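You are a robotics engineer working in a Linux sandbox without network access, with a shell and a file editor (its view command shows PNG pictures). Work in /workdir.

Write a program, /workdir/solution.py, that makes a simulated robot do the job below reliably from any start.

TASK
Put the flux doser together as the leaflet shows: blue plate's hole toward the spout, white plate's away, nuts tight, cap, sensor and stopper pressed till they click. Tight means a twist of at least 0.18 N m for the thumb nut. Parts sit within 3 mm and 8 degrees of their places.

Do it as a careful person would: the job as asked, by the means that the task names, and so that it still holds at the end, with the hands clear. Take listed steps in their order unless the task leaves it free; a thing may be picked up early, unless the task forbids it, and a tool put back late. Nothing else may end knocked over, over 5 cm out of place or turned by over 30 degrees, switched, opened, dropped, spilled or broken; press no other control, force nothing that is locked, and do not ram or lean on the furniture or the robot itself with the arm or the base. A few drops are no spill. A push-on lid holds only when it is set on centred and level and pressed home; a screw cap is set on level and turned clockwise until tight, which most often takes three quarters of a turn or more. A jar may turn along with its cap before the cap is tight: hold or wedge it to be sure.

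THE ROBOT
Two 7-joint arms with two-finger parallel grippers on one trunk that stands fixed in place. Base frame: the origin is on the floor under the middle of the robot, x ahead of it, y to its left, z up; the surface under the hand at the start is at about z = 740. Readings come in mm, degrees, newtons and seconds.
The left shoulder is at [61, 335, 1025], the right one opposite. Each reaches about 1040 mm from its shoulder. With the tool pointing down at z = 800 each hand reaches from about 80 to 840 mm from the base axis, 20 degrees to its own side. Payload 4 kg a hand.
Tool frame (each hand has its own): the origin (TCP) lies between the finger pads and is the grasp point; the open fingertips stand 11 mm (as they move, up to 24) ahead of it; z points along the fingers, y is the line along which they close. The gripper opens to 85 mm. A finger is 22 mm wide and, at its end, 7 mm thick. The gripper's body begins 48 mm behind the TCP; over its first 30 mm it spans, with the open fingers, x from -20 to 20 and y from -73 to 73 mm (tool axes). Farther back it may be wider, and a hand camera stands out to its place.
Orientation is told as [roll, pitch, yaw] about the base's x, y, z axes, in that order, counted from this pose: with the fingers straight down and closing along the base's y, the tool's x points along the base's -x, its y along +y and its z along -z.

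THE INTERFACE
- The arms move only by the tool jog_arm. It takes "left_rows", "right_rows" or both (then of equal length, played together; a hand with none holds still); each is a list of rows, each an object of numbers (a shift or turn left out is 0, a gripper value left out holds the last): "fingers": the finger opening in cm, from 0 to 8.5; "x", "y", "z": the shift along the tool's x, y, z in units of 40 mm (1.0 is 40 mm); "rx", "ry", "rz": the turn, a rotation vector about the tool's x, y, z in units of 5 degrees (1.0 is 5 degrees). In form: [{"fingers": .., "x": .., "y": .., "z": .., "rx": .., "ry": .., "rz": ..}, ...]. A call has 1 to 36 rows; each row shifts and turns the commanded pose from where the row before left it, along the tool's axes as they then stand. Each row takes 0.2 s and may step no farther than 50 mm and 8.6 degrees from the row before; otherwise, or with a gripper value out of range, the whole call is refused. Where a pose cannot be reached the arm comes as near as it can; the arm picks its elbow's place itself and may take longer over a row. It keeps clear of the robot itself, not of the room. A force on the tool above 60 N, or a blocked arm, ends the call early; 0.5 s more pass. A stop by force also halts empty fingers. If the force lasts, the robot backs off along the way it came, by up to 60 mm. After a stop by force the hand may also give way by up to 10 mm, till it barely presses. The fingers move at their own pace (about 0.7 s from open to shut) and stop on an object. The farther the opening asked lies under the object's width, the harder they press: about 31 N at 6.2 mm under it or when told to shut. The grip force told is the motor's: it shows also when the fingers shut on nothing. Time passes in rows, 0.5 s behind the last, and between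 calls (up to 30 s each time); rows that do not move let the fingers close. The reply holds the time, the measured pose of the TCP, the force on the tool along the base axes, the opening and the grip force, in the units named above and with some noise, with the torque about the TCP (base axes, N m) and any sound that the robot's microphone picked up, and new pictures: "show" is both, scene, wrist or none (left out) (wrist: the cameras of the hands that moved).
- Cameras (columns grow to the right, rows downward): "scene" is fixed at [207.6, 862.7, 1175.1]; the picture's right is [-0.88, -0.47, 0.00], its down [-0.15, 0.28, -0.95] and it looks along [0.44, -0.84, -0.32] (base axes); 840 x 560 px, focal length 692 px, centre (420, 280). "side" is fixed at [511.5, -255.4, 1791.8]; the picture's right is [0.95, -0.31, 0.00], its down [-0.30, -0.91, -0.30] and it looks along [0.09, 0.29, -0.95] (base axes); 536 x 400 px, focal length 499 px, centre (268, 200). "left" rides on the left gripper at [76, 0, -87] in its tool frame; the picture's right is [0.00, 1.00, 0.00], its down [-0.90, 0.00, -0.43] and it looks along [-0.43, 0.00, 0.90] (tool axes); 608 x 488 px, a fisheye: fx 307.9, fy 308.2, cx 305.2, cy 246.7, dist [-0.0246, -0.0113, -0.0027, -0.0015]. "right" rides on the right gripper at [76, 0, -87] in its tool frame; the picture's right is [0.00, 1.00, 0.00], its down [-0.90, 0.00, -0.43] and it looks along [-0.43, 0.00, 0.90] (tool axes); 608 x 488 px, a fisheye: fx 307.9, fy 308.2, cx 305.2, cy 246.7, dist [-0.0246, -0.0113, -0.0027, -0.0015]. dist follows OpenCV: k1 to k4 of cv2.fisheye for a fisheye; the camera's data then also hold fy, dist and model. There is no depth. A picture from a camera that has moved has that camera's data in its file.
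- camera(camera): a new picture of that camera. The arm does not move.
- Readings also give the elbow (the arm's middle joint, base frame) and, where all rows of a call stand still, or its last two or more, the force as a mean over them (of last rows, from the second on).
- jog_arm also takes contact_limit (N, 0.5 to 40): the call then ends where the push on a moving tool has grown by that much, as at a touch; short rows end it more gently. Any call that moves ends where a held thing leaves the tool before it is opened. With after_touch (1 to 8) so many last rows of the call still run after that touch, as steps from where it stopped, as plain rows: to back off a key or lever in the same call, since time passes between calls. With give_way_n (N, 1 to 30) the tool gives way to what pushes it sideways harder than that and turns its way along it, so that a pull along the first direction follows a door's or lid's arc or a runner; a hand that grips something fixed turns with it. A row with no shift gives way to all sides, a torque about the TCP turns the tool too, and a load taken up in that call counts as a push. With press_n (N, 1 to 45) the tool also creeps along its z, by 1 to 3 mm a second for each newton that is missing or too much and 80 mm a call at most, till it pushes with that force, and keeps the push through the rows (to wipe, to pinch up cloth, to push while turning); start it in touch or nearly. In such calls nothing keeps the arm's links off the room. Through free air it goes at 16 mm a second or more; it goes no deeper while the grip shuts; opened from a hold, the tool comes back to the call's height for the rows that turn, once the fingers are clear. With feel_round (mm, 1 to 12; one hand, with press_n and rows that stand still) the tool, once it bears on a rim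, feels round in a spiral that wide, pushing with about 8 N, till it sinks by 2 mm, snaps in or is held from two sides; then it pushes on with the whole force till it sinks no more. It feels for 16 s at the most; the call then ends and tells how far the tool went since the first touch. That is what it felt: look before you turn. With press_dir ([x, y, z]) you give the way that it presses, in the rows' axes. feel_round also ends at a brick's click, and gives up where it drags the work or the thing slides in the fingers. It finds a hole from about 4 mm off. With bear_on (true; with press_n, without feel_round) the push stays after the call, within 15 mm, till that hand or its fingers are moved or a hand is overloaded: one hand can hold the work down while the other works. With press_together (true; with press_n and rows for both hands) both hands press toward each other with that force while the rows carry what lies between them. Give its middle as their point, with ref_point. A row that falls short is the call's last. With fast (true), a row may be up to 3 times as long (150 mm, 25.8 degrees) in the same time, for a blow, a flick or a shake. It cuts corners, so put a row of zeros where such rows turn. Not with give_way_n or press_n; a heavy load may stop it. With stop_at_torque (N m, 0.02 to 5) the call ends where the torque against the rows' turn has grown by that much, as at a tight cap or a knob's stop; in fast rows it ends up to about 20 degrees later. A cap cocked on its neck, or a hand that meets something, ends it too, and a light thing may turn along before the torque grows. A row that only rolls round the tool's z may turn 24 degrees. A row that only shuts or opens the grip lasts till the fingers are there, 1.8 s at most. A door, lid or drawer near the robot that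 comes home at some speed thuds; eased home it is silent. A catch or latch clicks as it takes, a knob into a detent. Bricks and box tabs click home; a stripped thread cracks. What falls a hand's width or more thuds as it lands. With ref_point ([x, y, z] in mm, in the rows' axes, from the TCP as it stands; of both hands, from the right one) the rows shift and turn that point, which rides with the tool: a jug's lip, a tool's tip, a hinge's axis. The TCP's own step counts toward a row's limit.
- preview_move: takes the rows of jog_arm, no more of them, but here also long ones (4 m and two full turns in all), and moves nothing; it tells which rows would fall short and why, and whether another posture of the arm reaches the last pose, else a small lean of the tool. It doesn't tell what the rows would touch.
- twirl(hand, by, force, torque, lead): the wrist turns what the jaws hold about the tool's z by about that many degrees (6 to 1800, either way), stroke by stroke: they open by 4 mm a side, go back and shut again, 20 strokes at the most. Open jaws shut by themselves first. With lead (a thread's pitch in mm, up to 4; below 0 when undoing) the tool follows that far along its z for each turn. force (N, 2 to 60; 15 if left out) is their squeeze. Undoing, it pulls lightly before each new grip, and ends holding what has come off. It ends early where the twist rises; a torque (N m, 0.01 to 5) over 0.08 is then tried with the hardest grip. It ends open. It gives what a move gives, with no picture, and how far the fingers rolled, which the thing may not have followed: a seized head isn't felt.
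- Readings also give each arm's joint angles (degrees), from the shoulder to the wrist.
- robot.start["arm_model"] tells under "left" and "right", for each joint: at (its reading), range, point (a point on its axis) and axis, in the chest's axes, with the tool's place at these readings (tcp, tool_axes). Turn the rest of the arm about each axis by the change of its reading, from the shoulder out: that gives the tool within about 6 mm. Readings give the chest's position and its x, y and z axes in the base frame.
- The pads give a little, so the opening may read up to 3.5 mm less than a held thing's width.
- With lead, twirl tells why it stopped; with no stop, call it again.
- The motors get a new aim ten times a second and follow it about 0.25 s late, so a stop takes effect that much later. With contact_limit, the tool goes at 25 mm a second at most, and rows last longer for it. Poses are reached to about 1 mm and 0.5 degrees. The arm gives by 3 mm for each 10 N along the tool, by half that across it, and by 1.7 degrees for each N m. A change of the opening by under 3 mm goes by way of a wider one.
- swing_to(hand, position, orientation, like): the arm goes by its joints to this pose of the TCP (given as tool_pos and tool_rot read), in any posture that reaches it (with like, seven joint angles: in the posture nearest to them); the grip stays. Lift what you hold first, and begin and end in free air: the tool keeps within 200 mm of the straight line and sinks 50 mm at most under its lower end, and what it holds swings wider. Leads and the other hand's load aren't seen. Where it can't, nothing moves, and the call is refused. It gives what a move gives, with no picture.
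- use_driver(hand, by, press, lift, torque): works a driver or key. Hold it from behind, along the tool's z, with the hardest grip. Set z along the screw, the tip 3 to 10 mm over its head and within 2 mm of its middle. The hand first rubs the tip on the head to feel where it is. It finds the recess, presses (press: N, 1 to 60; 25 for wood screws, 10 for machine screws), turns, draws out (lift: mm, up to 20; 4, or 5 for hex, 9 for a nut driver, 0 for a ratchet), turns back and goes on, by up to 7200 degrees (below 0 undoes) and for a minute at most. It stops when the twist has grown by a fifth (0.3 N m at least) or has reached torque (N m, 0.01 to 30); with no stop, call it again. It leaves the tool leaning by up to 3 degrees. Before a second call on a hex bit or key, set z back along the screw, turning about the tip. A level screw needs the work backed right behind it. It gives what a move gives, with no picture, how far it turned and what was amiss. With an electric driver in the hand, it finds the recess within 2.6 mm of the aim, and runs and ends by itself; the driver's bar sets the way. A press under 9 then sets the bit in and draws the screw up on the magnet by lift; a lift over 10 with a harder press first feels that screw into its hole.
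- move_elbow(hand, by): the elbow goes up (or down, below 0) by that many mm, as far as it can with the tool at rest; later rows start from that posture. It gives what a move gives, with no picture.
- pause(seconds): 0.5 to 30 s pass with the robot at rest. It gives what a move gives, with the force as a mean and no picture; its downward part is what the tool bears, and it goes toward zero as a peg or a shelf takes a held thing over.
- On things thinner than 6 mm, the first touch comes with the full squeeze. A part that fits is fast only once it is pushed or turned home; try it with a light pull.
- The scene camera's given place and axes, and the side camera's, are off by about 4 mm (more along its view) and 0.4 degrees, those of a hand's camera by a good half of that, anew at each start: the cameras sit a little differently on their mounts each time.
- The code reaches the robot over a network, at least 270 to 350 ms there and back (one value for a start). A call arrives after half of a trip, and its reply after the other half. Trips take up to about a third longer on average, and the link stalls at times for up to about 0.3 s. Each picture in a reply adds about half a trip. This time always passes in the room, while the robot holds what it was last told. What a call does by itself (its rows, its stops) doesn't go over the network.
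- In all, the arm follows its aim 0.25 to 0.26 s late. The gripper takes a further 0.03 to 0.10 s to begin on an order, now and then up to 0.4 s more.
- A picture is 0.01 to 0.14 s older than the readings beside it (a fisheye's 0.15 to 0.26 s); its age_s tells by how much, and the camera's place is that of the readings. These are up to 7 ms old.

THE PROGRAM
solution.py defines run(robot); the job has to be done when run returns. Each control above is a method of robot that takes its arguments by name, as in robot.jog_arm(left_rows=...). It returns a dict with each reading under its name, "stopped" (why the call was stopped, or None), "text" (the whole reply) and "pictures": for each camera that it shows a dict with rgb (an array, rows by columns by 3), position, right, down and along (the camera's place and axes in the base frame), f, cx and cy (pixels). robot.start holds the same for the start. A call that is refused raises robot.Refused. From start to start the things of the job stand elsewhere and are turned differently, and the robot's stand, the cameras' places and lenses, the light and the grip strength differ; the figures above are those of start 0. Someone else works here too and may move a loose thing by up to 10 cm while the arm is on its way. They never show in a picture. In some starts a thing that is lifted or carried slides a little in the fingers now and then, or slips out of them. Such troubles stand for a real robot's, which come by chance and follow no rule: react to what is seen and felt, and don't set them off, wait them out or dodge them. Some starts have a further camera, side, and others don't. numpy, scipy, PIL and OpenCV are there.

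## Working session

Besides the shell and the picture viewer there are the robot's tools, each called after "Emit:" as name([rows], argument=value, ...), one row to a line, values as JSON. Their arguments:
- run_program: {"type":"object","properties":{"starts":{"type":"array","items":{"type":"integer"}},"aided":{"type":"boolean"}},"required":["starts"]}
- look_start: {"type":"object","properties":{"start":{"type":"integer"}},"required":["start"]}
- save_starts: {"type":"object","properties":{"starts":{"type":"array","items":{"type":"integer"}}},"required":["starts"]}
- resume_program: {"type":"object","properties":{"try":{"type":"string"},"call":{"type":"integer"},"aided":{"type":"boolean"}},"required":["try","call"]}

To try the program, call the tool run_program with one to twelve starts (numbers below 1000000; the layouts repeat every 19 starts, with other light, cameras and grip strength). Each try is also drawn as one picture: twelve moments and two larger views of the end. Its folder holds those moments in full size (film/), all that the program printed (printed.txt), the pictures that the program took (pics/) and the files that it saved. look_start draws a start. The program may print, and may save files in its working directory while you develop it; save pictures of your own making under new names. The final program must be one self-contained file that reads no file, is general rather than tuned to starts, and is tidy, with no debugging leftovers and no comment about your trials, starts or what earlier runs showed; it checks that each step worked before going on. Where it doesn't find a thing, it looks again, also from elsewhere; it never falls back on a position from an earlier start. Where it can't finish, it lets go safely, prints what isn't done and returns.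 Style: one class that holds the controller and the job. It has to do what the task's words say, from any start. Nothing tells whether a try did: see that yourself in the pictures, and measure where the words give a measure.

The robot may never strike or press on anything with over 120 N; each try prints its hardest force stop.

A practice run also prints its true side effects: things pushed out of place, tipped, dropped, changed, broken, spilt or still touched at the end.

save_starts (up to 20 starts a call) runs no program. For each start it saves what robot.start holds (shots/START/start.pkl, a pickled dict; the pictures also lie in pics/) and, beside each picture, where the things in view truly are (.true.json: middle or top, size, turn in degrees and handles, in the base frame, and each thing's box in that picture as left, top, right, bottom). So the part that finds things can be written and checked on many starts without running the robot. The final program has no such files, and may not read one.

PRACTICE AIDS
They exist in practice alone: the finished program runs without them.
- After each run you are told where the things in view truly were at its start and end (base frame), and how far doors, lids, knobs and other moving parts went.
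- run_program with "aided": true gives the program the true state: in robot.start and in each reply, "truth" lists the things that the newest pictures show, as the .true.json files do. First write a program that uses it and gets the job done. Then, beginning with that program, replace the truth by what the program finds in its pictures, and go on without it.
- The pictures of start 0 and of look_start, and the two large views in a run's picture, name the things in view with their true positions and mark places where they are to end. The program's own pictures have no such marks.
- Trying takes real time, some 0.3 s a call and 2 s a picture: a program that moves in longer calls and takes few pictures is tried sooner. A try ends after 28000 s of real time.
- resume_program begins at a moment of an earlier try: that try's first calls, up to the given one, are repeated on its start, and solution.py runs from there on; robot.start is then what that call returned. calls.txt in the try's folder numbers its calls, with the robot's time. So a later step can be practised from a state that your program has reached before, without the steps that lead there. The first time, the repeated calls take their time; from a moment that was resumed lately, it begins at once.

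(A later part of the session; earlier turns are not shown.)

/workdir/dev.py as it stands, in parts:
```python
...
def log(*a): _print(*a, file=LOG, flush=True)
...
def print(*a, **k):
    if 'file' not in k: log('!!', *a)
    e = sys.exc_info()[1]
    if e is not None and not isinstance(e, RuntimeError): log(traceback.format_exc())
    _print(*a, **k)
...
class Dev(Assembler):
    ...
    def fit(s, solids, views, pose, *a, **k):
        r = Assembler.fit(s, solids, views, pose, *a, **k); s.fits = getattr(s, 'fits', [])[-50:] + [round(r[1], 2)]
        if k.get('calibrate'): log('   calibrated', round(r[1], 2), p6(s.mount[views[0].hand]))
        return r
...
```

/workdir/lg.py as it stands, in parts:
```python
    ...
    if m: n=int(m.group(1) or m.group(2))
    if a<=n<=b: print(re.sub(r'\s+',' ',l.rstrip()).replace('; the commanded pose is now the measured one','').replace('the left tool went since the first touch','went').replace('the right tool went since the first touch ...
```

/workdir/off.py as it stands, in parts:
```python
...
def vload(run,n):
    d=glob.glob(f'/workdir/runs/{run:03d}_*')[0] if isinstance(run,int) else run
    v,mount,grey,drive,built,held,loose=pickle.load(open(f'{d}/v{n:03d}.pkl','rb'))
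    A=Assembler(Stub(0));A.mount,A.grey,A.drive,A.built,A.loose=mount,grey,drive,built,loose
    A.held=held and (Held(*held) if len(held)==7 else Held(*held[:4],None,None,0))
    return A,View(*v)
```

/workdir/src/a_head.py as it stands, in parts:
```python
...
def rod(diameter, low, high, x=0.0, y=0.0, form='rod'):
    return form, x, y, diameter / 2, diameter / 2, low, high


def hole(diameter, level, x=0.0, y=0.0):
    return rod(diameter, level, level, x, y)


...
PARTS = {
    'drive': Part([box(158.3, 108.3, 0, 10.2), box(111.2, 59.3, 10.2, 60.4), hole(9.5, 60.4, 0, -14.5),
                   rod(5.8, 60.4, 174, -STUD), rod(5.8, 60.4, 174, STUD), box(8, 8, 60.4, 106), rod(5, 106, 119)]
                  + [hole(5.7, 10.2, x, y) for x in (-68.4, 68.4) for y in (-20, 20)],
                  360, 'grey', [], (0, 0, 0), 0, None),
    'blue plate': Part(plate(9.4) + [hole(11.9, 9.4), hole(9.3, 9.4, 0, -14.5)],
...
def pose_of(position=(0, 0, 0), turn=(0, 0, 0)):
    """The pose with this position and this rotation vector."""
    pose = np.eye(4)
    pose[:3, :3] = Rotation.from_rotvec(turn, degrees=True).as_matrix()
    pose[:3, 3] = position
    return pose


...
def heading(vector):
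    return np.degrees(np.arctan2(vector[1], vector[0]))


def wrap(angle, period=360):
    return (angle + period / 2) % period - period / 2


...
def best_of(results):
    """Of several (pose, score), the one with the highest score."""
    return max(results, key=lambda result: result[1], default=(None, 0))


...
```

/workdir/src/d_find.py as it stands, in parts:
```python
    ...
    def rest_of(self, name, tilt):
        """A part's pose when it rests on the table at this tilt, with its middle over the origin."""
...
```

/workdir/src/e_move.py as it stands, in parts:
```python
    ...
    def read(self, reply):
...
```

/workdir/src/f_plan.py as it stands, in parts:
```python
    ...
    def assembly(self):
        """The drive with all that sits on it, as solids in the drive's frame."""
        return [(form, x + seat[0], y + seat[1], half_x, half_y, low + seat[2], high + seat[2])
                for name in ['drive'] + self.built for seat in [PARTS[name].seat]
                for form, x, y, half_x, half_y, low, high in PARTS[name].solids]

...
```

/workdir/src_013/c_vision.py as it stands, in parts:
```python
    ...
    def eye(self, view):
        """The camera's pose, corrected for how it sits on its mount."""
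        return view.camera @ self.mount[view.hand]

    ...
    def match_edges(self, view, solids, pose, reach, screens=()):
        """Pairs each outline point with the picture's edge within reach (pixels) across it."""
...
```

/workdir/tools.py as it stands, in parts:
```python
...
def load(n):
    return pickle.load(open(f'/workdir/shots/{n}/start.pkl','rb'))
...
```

View /workdir/pics/a.png

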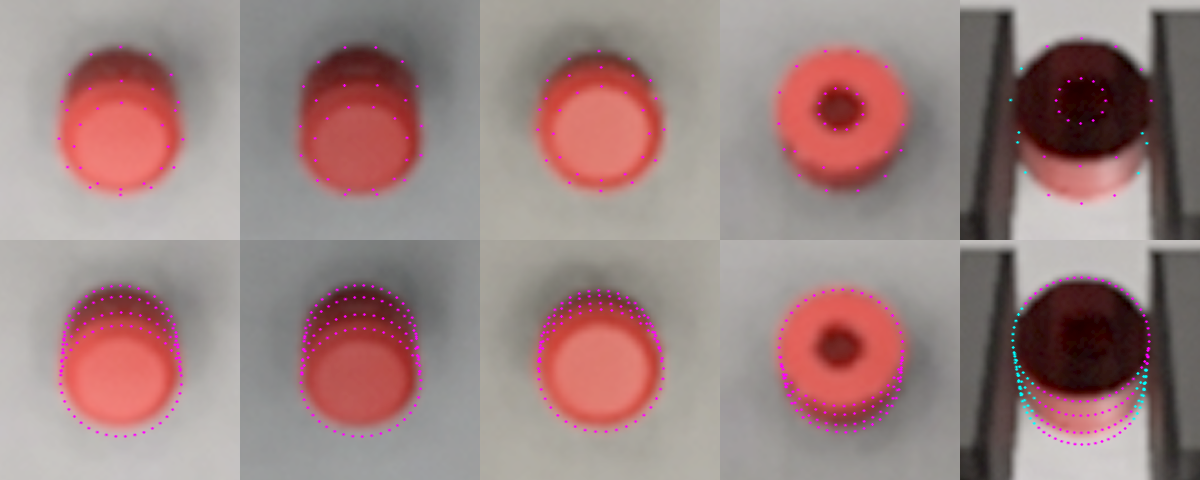

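```bash
cd /workdir && cat > t17.py <<'E'
from off import *
for solids in ([rod(15.6, 0, 13.3), rod(11.7, 13.3, 15), hole(5.5, 0), hole(15.6,10.3)],[rod(15.6, 0, 12.6), rod(11.7, 12.6, 15), hole(5.5, 0), hole(15.6,10.3)], [rod(15.6, 0, 10.3), rod(13.5, 10.3, 15), hole(5.5, 0)]):
  print(solids)
  for run,ns in ((57,(182,189,191,201,203,212,214,223,225)),(61,(166,169,179,181,189,191,200,204)),(63,(102,104,112,116,124,128))):
   for n in ns:
    d=f'/workdir/runs/014_start{run}'
    A,v=vload(d,n)
    t=[t for t in pickle.load(open(f'{d}/t{n:03d}.pkl','rb')) if 'cap' in t['name']][0]
    res=[]
    for yaw in range(0,360,15):
        p=pose_of((*t['centre'][:2],0),(0,0,yaw))@A.rest_of('cap',90)
        res.append(A.fit(solids,[v],p,(4,4,0,0,0,10),axes=np.eye(4)))
    p,s=best_of(res); h=heading(p[:,2])
    print(n,'%4d'%h,*['%.2f'%max([r[1] for r in res if abs(wrap(heading(r[0][:,2])-h-k))<45]+[0]) for k in (0,90,180,270)],end=' | ')
   print()
E
export OMP_NUM_THREADS=1 OPENBLAS_NUM_THREADS=1; python3 t17.py
```

```text
[('rod', 0.0, 0.0, 7.8, 7.8, 0, 13.3), ('rod', 0.0, 0.0, 5.85, 5.85, 13.3, 15), ('rod', 0.0, 0.0, 2.75, 2.75, 0, 0), ('rod', 0.0, 0.0, 7.8, 7.8, 10.3, 10.3)]
182  -62 0.71 0.48 0.52 0.51 | 189  118 0.61 0.55 0.60 0.57 | 191  -59 0.57 0.41 0.46 0.40 | 201   30 0.68 0.63 0.52 0.51 | 203   32 0.55 0.42 0.53 0.36 | 212  120 0.65 0.56 0.64 0.61 | 214  -58 0.56 0.34 0.39 0.41 | 223 -150 0.67 0.57 0.61 0.62 | 225 -148 0.65 0.37 0.41 0.41 | 
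166  120 0.75 0.56 0.48 0.52 | 169  124 0.58 0.36 0.45 0.36 | 179  104 0.70 0.56 0.51 0.55 | 181  105 0.58 0.41 0.35 0.41 | 189  115 0.67 0.53 0.55 0.61 | 191   23 0.56 0.44 0.43 0.37 | 200  -77 0.64 0.59 0.62 0.57 | 204  -75 0.66 0.39 0.47 0.39 | 
102  175 0.64 0.51 0.56 0.63 | 104  172 0.65 0.40 0.54 0.42 | 112  132 0.68 0.61 0.62 0.58 | 116  132 0.72 0.45 0.41 0.44 | 124  135 0.66 0.59 0.64 0.60 | 128  139 0.66 0.47 0.44 0.38 | 
[('rod', 0.0, 0.0, 7.8, 7.8, 0, 12.6), ('rod', 0.0, 0.0, 5.85, 5.85, 12.6, 15), ('rod', 0.0, 0.0, 2.75, 2.75, 0, 0), ('rod', 0.0, 0.0, 7.8, 7.8, 10.3, 10.3)]
182  -61 0.71 0.42 0.46 0.52 | 189  117 0.60 0.54 0.56 0.53 | 191  -58 0.59 0.39 0.41 0.38 | 201   29 0.65 0.63 0.50 0.51 | 203   29 0.57 0.48 0.54 0.34 | 212  120 0.63 0.55 0.60 0.59 | 214  -65 0.60 0.38 0.50 0.40 | 223 -149 0.64 0.56 0.59 0.60 | 225 -147 0.63 0.35 0.37 0.42 | 
166  120 0.72 0.57 0.46 0.49 | 169  124 0.58 0.40 0.48 0.35 | 179  107 0.67 0.55 0.49 0.53 | 181  105 0.56 0.40 0.37 0.39 | 189  115 0.66 0.49 0.53 0.59 | 191   23 0.58 0.45 0.44 0.37 | 200  -76 0.61 0.55 0.60 0.56 | 204  -73 0.62 0.37 0.44 0.45 | 
102  170 0.68 0.48 0.53 0.59 | 104  172 0.62 0.43 0.56 0.47 | 112  -48 0.63 0.56 0.61 0.59 | 116  132 0.72 0.42 0.41 0.40 | 124  136 0.63 0.57 0.62 0.57 | 128  139 0.65 0.44 0.44 0.41 | 
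[('rod', 0.0, 0.0, 7.8, 7.8, 0, 10.3), ('rod', 0.0, 0.0, 6.75, 6.75, 10.3, 15), ('rod', 0.0, 0.0, 2.75, 2.75, 0, 0)]
182  -62 0.72 0.48 0.56 0.56 | 189  113 0.66 0.54 0.62 0.52 | 191  -59 0.54 0.35 0.45 0.38 | 201   28 0.67 0.64 0.60 0.57 | 203   30 0.62 0.51 0.57 0.39 | 212  121 0.66 0.63 0.62 0.62 | 214  -64 0.59 0.42 0.47 0.35 | 223 -151 0.65 0.61 0.63 0.64 | 225 -148 0.65 0.39 0.50 0.49 | 
166  121 0.77 0.61 0.57 0.50 | 169  125 0.61 0.39 0.51 0.42 | 179  104 0.72 0.59 0.58 0.57 | 181  103 0.54 0.38 0.40 0.39 | 189  116 0.73 0.54 0.64 0.63 | 191   21 0.60 0.54 0.45 0.38 | 200  105 0.67 0.57 0.63 0.54 | 204  -73 0.62 0.34 0.47 0.52 | 
102   81 0.66 0.65 0.55 0.46 | 104  172 0.66 0.37 0.58 0.45 | 112  131 0.75 0.62 0.71 0.57 | 116  132 0.73 0.37 0.48 0.46 | 124  135 0.74 0.62 0.69 0.58 | 128  140 0.65 0.37 0.52 0.47 | 
```

```bash
cd /workdir && awk '/pick first nut/{f=1} /pick stopper/{f=0} f' runs/014_start60/log.txt | sed 's/  */ /g; s/; the commanded pose is now the measured one//' | cut -c1-210; echo; awk '/pick first nut/{f=1} /pick second nut/{f=0} f' runs/014_start62/log.txt | sed 's/  */ /g' | cut -c1-210 | tail -14
```

```text
== pick first nut 5.4 left [ 0. 0. 28.7 0. 0. 0. ] at [ 356.54 -176.65 740. ] tilt 0
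#135 401 jog r rows=25 378.7 -399.0 1080.6 / -0.1 0.2 -44.8 w64.2 
#136 403 swi r 380.0 -400.1 1079.9 / -0.1 0.2 -44.9 w64.2 
#137 409 jog l rows=22 355.2 -178.8 830.8 / -0.1 0.0 120.1 w44.5 
 close@138 [ 0.21 -0.16] -0.0 score 0.71 TRUE first nut off [ 0.2 -0.2 -0.4] tilt 0
#139 413 jog l rows=7 imit=5 358.8 -176.6 766.9 / -0.1 -0.1 120.1 w44.5 
#140 414 jog l rows=1 358.6 -176.7 767.6 / -0.1 0.0 120.1 w25.3 
#141 418 jog l rows=15 655.7 3.2 959.2 / 0.1 -0.1 145.1 w25.3 
 held@142 moved [-0.19 -0.21 -0.09] [-0. -0. 0.] shares 0.69 0.69 TRUE first nut off [ 0.1 0. -0.1] tilt 0 own tilt 0.2
 drive@142 True [-0.1 0.42] 0.31 shares 0.73 0.73 off [ 0.2 -0.8 
 home [655.88 1.93 930.51 -0.1 0. 145.55]
#143 421 jog l rows=7 imit=7 657.0 2.4 943.4 / 0.1 -0.1 145.6 w25.3 TOUCH 5 
#144 425 jog l rows=3 ss_n=10 ound=3 656.5 1.7 936.9 / 0.3 -0.2 145.4 w25.3 the left tool went since the first touch: [-0.6, -1.0, -6.6] | stopped in row 3 (left hand): it sank and bears again, or is held from 
#145 427 jog l rows=4 655.0 2.4 936.6 / -0.2 0.0 145.4 w36.1 
#146 431 jog l rows=8 655.7 2.8 936.7 / 0.1 0.0 -50.0 w36.1 
#147 440 jog l rows=15 rque=0.12 655.5 2.1 936.6 / -0.3 -0.2 4.1 F 2.0 -2.0 1.5 T 0.01 -0.01 0.03 w25.9 
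#148 446 jog l rows=13 654.9 2.6 937.3 / 0.0 -0.1 -73.6 w36.5 
#149 453 jog l rows=14 rque=0.12 655.0 2.0 934.6 / -0.3 -0.1 4.1 w25.1 
#150 459 jog l rows=13 655.1 2.7 935.9 / -0.1 -0.1 -73.6 w35.7 
#151 465 jog l rows=14 rque=0.12 656.8 2.0 934.6 / -0.1 -0.1 4.2 F 4.4 -2.2 -0.2 T -0.12 -0.08 0.05 w25.3 
#152 471 jog l rows=13 654.9 3.1 933.8 / 0.0 0.0 -73.6 w35.6 
#153 478 jog l rows=14 rque=0.12 657.0 2.0 934.0 / -0.1 0.0 4.1 F 3.3 -0.2 0.3 T -0.02 -0.06 -0.03 w25.3 
#154 484 jog l rows=13 655.6 2.7 933.2 / 0.0 -0.1 -73.5 w35.5 
#155 491 jog l rows=14 rque=0.12 656.3 1.9 933.4 / -0.1 -0.4 4.2 F 3.1 -1.4 0.2 T 0.0 -0.12 0.01 w24.9 
#156 497 jog l rows=13 655.1 3.3 932.2 / 0.0 0.1 -73.2 w35.8 
#157 503 jog l rows=14 rque=0.12 655.6 1.9 932.4 / -0.2 0.2 4.4 F -1.2 -0.7 3.2 T -0.07 -0.02 -0.02 w25.7 
#158 509 jog l rows=13 654.9 2.2 931.6 / 0.0 0.0 -73.6 w35.9 
#159 515 jog l rows=11 rque=0.12 655.6 1.6 931.9 / -0.3 0.2 74.6 F 1.3 -2.4 1.6 T 0.0 0.03 0.05 w26.0 
#160 517 jog l rows=4 656.2 1.7 954.8 / -0.2 0.2 74.6 w36.4 
 drive@161 True [ 0.44 -0.36] 0.28 shares 0.63 0.63 off [-0.2 -0.4 
 seated@161 0.74 col 0.67 TRUE first nut off [ 0.3 -0.6 0.6] tilt 0
CHECKPOINT first nut True 161 cpu 2
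== pick second nut 0.3 right [ 0. 0. 28.7 0. 0. 0. ] at [ 577.17 -154.49 740. ] tilt 0
#162 523 jog l rows=18 379.8 399.2 1080.0 / -0.1 0.1 44.9 w36.4 
#163 528 jog r rows=18 576.1 -154.2 835.5 / -0.2 -0.1 -135.0 w44.2 
 close@164 [ 0.16 -0.11] 0.0 score 0.75 TRUE second nut off [ 0.7 -0.4 -0.4] tilt 0
#165 532 jog r rows=8 imit=5 578.5 -155.6 766.3 / 0.4 0.1 -135.0 w44.2 
#166 533 jog r rows=1 578.7 -155.5 766.8 / 0.4 0.2 -135.0 w26.0 
#167 537 jog r rows=13 571.5 32.9 960.9 / 0.5 0.0 -139.1 w26.0 
 held@168 moved [-0.13 -0.19 -0.05] [ 0. 0. -0.] shares 0.73 0.73 TRUE second nut off [-0.1 -0.5 -0.6] tilt 0 own tilt 0.2
 drive@168 True [ 0.25 -0.48] -0.26 shares 0.62 0.62 off [-0.5 0.1 
 home [ 571.4 32.28 929.74 0.4 0.2 -139.53]
#169 540 jog r rows=9 imit=7 571.2 32.3 936.0 / 0.5 0.5 -139.6 w25.5 TOUCH 9 
#170 542 jog r rows=4 571.1 32.3 936.0 / -0.1 0.0 -139.6 w36.6 
#171 545 jog r rows=7 571.4 31.3 937.0 / 0.1 0.1 1.7 w36.6 
#172 553 jog r rows=14 rque=0.12 570.9 31.3 937.1 / 0.4 0.2 79.0 F -2.0 -1.9 -0.4 T -0.06 -0.03 0.0 w24.9 
#173 558 jog r rows=12 572.5 32.0 937.1 / -0.1 -0.1 -22.0 w35.8 
#174 564 jog r rows=13 rque=0.12 571.0 31.8 935.7 / 0.2 0.2 79.0 F -2.0 -2.3 2.3 T -0.08 -0.01 0.0 w25.8 
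#175 570 jog r rows=12 571.4 31.7 935.6 / 0.0 -0.1 -21.7 w36.5 
#176 575 jog r rows=13 rque=0.12 570.9 31.6 935.3 / 0.2 0.2 79.2 F 1.7 -2.1 2.4 T -0.01 0.0 -0.01 w25.1 
#177 580 jog r rows=12 570.8 31.6 934.3 / 0.0 0.1 -22.0 w35.9 
#178 586 jog r rows=13 rque=0.12 571.1 32.1 933.4 / 0.1 0.1 79.4 w26.1 
#179 591 jog r rows=12 571.3 32.4 934.5 / 0.0 0.0 -22.0 w36.0 
#180 596 jog r rows=13 rque=0.12 570.7 31.8 932.6 / 0.1 -0.3 79.2 w25.2 
#181 601 jog r rows=12 570.6 32.1 932.6 / -0.1 0.1 -21.7 w35.8 
#182 605 jog r rows=13 rque=0.12 571.5 31.9 933.5 / -0.2 -0.2 -138.7 w25.9 stopped in row 8 (right hand): the torque grew by the amount asked
#183 606 jog r rows=4 571.9 32.4 958.7 / -0.2 -0.2 -138.7 w36.2 
 drive@184 True [-0.19 0.16] -0.07 shares 0.63 0.63 off [-0.3 -0.1 
 seated@184 0.84 col 0.63 TRUE second nut off [ 0.1 -0.2 1.6] tilt 0
CHECKPOINT second nut True 184 cpu 2
#185 612 jog r rows=18 378.2 -397.4 1078.7 / -0.1 0.0 -45.2 w36.2 
#186 617 jog l rows=18 569.9 31.4 967.9 / 0.1 -0.1 149.3 w36.4 
 drive@187 True [-0.2 0.31] -0.03 shares 0.68 0.68 off [-0.1 -0.4 
#188 620 jog l rows=5 imit=6 570.9 31.6 934.0 / 0.1 -0.1 149.3 w36.4 
#189 689 twi l by=900 rque=0.26 lead=1.0 571.1 32.2 931.3 / 0.4 0.2 78.3 w38.1 fingers rolled: 836.0 | strokes: 7 | stopped: the twist at the wrist rose to the torque asked for
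#190 691 jog l rows=5 571.4 31.8 966.6 / 0.3 0.2 78.3 w47.9 
#191 695 jog l rows=15 654.9 2.4 965.8 / 0.1 -0.2 150.9 w37.9 
 drive@192 True [-0.61 0.25] 0.11 shares 0.7 0.7 off [ 0.5 -0.7 
#193 698 jog l rows=4 imit=6 655.6 3.3 932.2 / 0.1 -0.2 150.9 w37.9 
#194 738 twi l by=900 rque=0.26 lead=1.0 655.6 1.9 931.6 / -0.2 0.2 79.5 w38.4 fingers rolled: 233.0 | strokes: 6 | stopped: the twist at the wrist rose to the torque asked for
#195 740 jog l rows=5 655.1 1.9 964.9 / -0.2 0.2 79.5 w48.5 
#196 744 jog l rows=15 571.1 31.8 967.4 / -0.1 0.3 149.3 w38.5 
 drive@197 True [ 0.49 -0.14] -0.06 shares 0.73 0.73 off [ 0. -0.5 
#198 748 jog l rows=5 imit=6 569.7 33.3 932.7 / 0.0 -0.2 149.2 w38.5 
#199 760 twi l by=900 rque=0.26 lead=1.0 569.6 33.3 932.4 / -0.1 -0.1 135.3 w39.3 fingers rolled: 2.0 | strokes: 2 | stopped: the twist at the wrist rose to the torque asked for
#200 762 jog l rows=5 568.6 34.1 964.8 / -0.1 0.0 135.3 w49.2 
 drive@201 True [0.34 0.17] 0.01 shares 0.78 0.78 off [-0.3 -0.7 
 holder tilt 0.26 TRUE holder off [ 0.5 -1.3 0.1] tilt 0 TRUE first nut off [ 0.3 -0.6 -0.4] tilt 0 TRUE second nut off [ 0.1 -0.8 -0.4] tilt 0
CHECKPOINT tighten_nuts True 201 cpu 3

#131 378 jog r rows=8 imit=7 509.8 10.5 938.2 / -0.3 0.1 -144.3 w26.0 TOUCH 8 
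#132 380 jog r rows=4 507.4 9.4 936.9 / 0.5 0.1 -144.3 w35.6 
#133 383 jog r rows=7 506.8 9.3 935.5 / -0.5 -0.1 -3.2 w35.6 
#134 389 jog r rows=13 rque=0.12 510.1 9.4 935.6 / -0.2 -0.1 97.7 F 2.5 0.7 -0.8 T 0.05 0.0 0.01 w25.2 
#135 393 jog r rows=11 508.9 10.0 936.7 / 0.2 0.2 -26.8 w35.8 
#136 398 jog r rows=12 rque=0.12 509.8 9.9 936.2 / -0.2 -0.2 98.3 F 4.8 0.4 0.9 T 0.01 -0.07 0.01 w25.1 
#137 403 jog r rows=11 508.7 10.0 935.2 / -0.1 0.0 -26.8 w35.5 
#138 408 jog r rows=12 rque=0.12 509.7 10.0 935.4 / -0.3 -0.2 98.2 F 2.5 0.7 2.2 T 0.05 -0.05 -0.01 w25.6 
#139 412 jog r rows=11 509.1 10.5 935.4 / 0.2 0.1 -26.6 w35.9 
#140 414 jog r rows=12 rque=0.12 509.3 10.9 935.2 / 0.3 0.1 -26.8 w26.0 stopped in row 2 (right hand): the torque grew by the amount asked; the commanded pose is now the measured one
#141 415 jog r rows=4 509.2 11.3 961.2 / 0.3 0.1 -26.8 w36.5 
 drive@142 True [0.59 0.09] -0.09 shares 0.58 0.58 off [0.8 1.1 1.
 seated@142 0.73 col 0.61 TRUE first nut off [0.9 1. 3.6] tilt 0
CHECKPOINT first nut True 142 cpu 2
```

```bash
cd /workdir && grep -h "Trouble" runs/014_*/printed.txt | sed 's/the \(left\|right\) hand/the X hand/' | cut -c1-150 | sort | uniq -c | sort -rn | head -24; grep -h "force on the tool\|blocked\|hardest" runs/014_*/log.txt | grep -v "so far: [0-9]* N *\(| TOUCH.*\)\?$" | sed 's/  */ /g' | cut -c1-260 | head -12
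```

```text
    120 Trouble: the X hand was held up on its way.
     16 Trouble: the fingers missed the stopper.
     14 Trouble: the holder does not come level.
     13 Trouble: the drive is nowhere to be seen.
      5 Trouble: the stirrer is not where it was.
      2 Trouble: the stopper lies differently than it seemed.
      2 Trouble: the stirrer slipped out of the fingers.
      2 Trouble: the fingers missed the cap.
      1 Trouble: the sensor slipped out of the fingers.
      1 Trouble: the fingers missed the blue plate.
      1 Trouble: the drive is not where it was.
      1 Trouble: the cap lies differently than it seemed.
      1 Trouble: the barrel is not where it was.
#133 415 jog l rows=19 791.0 -134.6 775.9 / 48.5 65.9 -139.8 F -3.9 0.3 0.5 T 0.06 0.14 0.15 w45.8 q 16 105 -84 63 0 -68 65 stopped in row 13 (left hand): the force on the tool passed its limit at 66 N (the readings are from after the stop); the commanded pose
#164 529 jog r rows=21 482.9 -243.8 742.3 / -8.0 8.1 -155.7 F -1.0 -0.3 10.9 T -0.07 0.1 -0.03 w64.4 stopped in row 5 (right hand): the force on the tool passed its limit at 60 N (the readings are from after the stop); the commanded pose is now the measured on
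#169 549 jog r rows=18 493.0 -311.7 752.9 / -0.5 6.6 -136.9 F -0.5 -0.5 6.3 T -0.02 0.04 -0.01 w82.0 stopped in row 7 (right hand): the force on the tool passed its limit at 88 N (the readings are from after the stop); the commanded pose is now the measured on
#173 559 jog r rows=22 521.1 -320.2 739.7 / -10.3 3.4 -170.3 F 0.6 -2.8 10.2 T 0.3 0.16 0.01 w84.1 stopped in row 8 (right hand): the arm was blocked (hand on something outside); the commanded pose is now the measured one
#177 569 jog r rows=23 498.5 -342.3 736.5 / -17.2 1.7 -178.0 F 0.3 -2.4 7.0 T 0.18 0.02 0.03 w85.1 stopped in row 8 (right hand): the arm was blocked (hand on something outside); the commanded pose is now the measured one
#181 578 jog r rows=8 464.3 -363.0 738.9 / -15.5 7.3 -159.9 F -3.0 -1.2 3.6 T 0.06 0.04 0.1 w86.4 stopped in row 5 (right hand): the force on the tool passed its limit at 69 N (the readings are from after the stop); the commanded pose is now the measured one
#187 591 jog r rows=8 467.2 -370.4 736.9 / -18.5 7.6 168.6 F -0.9 -0.1 4.6 T 0.09 -0.05 0.04 w86.1 stopped in row 7 (right hand): the force on the tool passed its limit at 74 N (the readings are from after the stop); the commanded pose is now the measured one
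#89 270 jog r rows=17 502.8 -329.6 750.0 / -0.9 -0.2 -138.6 F -1.2 -0.8 5.2 T 0.0 -0.02 0.02 w86.6 stopped in row 7 (right hand): the force on the tool passed its limit at 86 N (the readings are from after the stop); the commanded pose is now the measured one
#94 288 jog r rows=10 501.0 -373.4 748.5 / -2.4 0.0 -147.5 F -2.6 -1.7 4.6 T 0.17 0.12 0.12 w86.1 stopped in row 9 (right hand): the force on the tool passed its limit at 69 N (the readings are from after the stop); the commanded pose is now the measured one
#98 300 jog r rows=20 494.1 -396.9 743.5 / -7.1 -0.2 -162.2 F 0.3 0.5 2.6 T -0.04 0.13 0.07 w86.5 stopped in row 9 (right hand): the force on the tool passed its limit at 70 N (the readings are from after the stop); the commanded pose is now the measured one
#102 311 jog r rows=24 465.1 -412.5 738.0 / -16.0 -1.0 174.8 F -2.1 1.8 3.6 T 0.03 -0.13 0.0 w86.2 stopped in row 9 (right hand): the force on the tool passed its limit at 63 N (the readings are from after the stop); the commanded pose is now the measured one
#106 322 jog r rows=24 424.0 -405.4 734.7 / -19.5 1.1 166.0 F -0.4 -1.9 7.1 T 0.19 0.0 -0.03 w85.5 stopped in row 8 (right hand): the force on the tool passed its limit at 62 N (the readings are from after the stop); the commanded pose is now the measured one
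```

```bash
cd /workdir && cat > t18.py <<'E'
from off import *
import re
for d in sorted(glob.glob('runs/014_start*')):
    L=open(d+'/log.txt').read()
    out=[]
    for m in re.finditer(r'drive@(\d+) (\w+) .*shares (\S+) (\S+)',L):
        n=int(m.group(1))
        A,v=vload(d,n)
        if not A.held or A.held.name not in ('holder','barrel','white plate','blue plate','housing'): continue
        M=A.match_edges(v,A.assembly(),A.drive,3,[(PARTS[A.held.name].solids,v.tool@A.held.pose)])
        out.append('%s:%d:%s'%(A.held.name[:3],0 if M is None else len(M[0]),m.group(4)))
    if out: print(d[-2:],*out[:8])
E
export OMP_NUM_THREADS=1 OPENBLAS_NUM_THREADS=1; python3 t18.py
```

```text
58 blu:237:0.85 hou:308:0.69 whi:270:0.73 bar:983:0.53 hol:443:0.61
59 blu:232:0.79 hou:287:0.75 whi:220:0.57 bar:1028:0.55 hol:0:0.0 hol:11:0.13 hol:12:0.12 hol:0:0.08
60 blu:240:0.85 hou:302:0.72 whi:271:0.64 bar:861:0.6 hol:44:0.92
62 blu:230:0.88 hou:302:0.67 whi:169:0.89 bar:835:0.62 hol:440:0.65
64 blu:244:0.83 hou:303:0.69 whi:277:0.74 bar:856:0.61 hol:445:0.73
```

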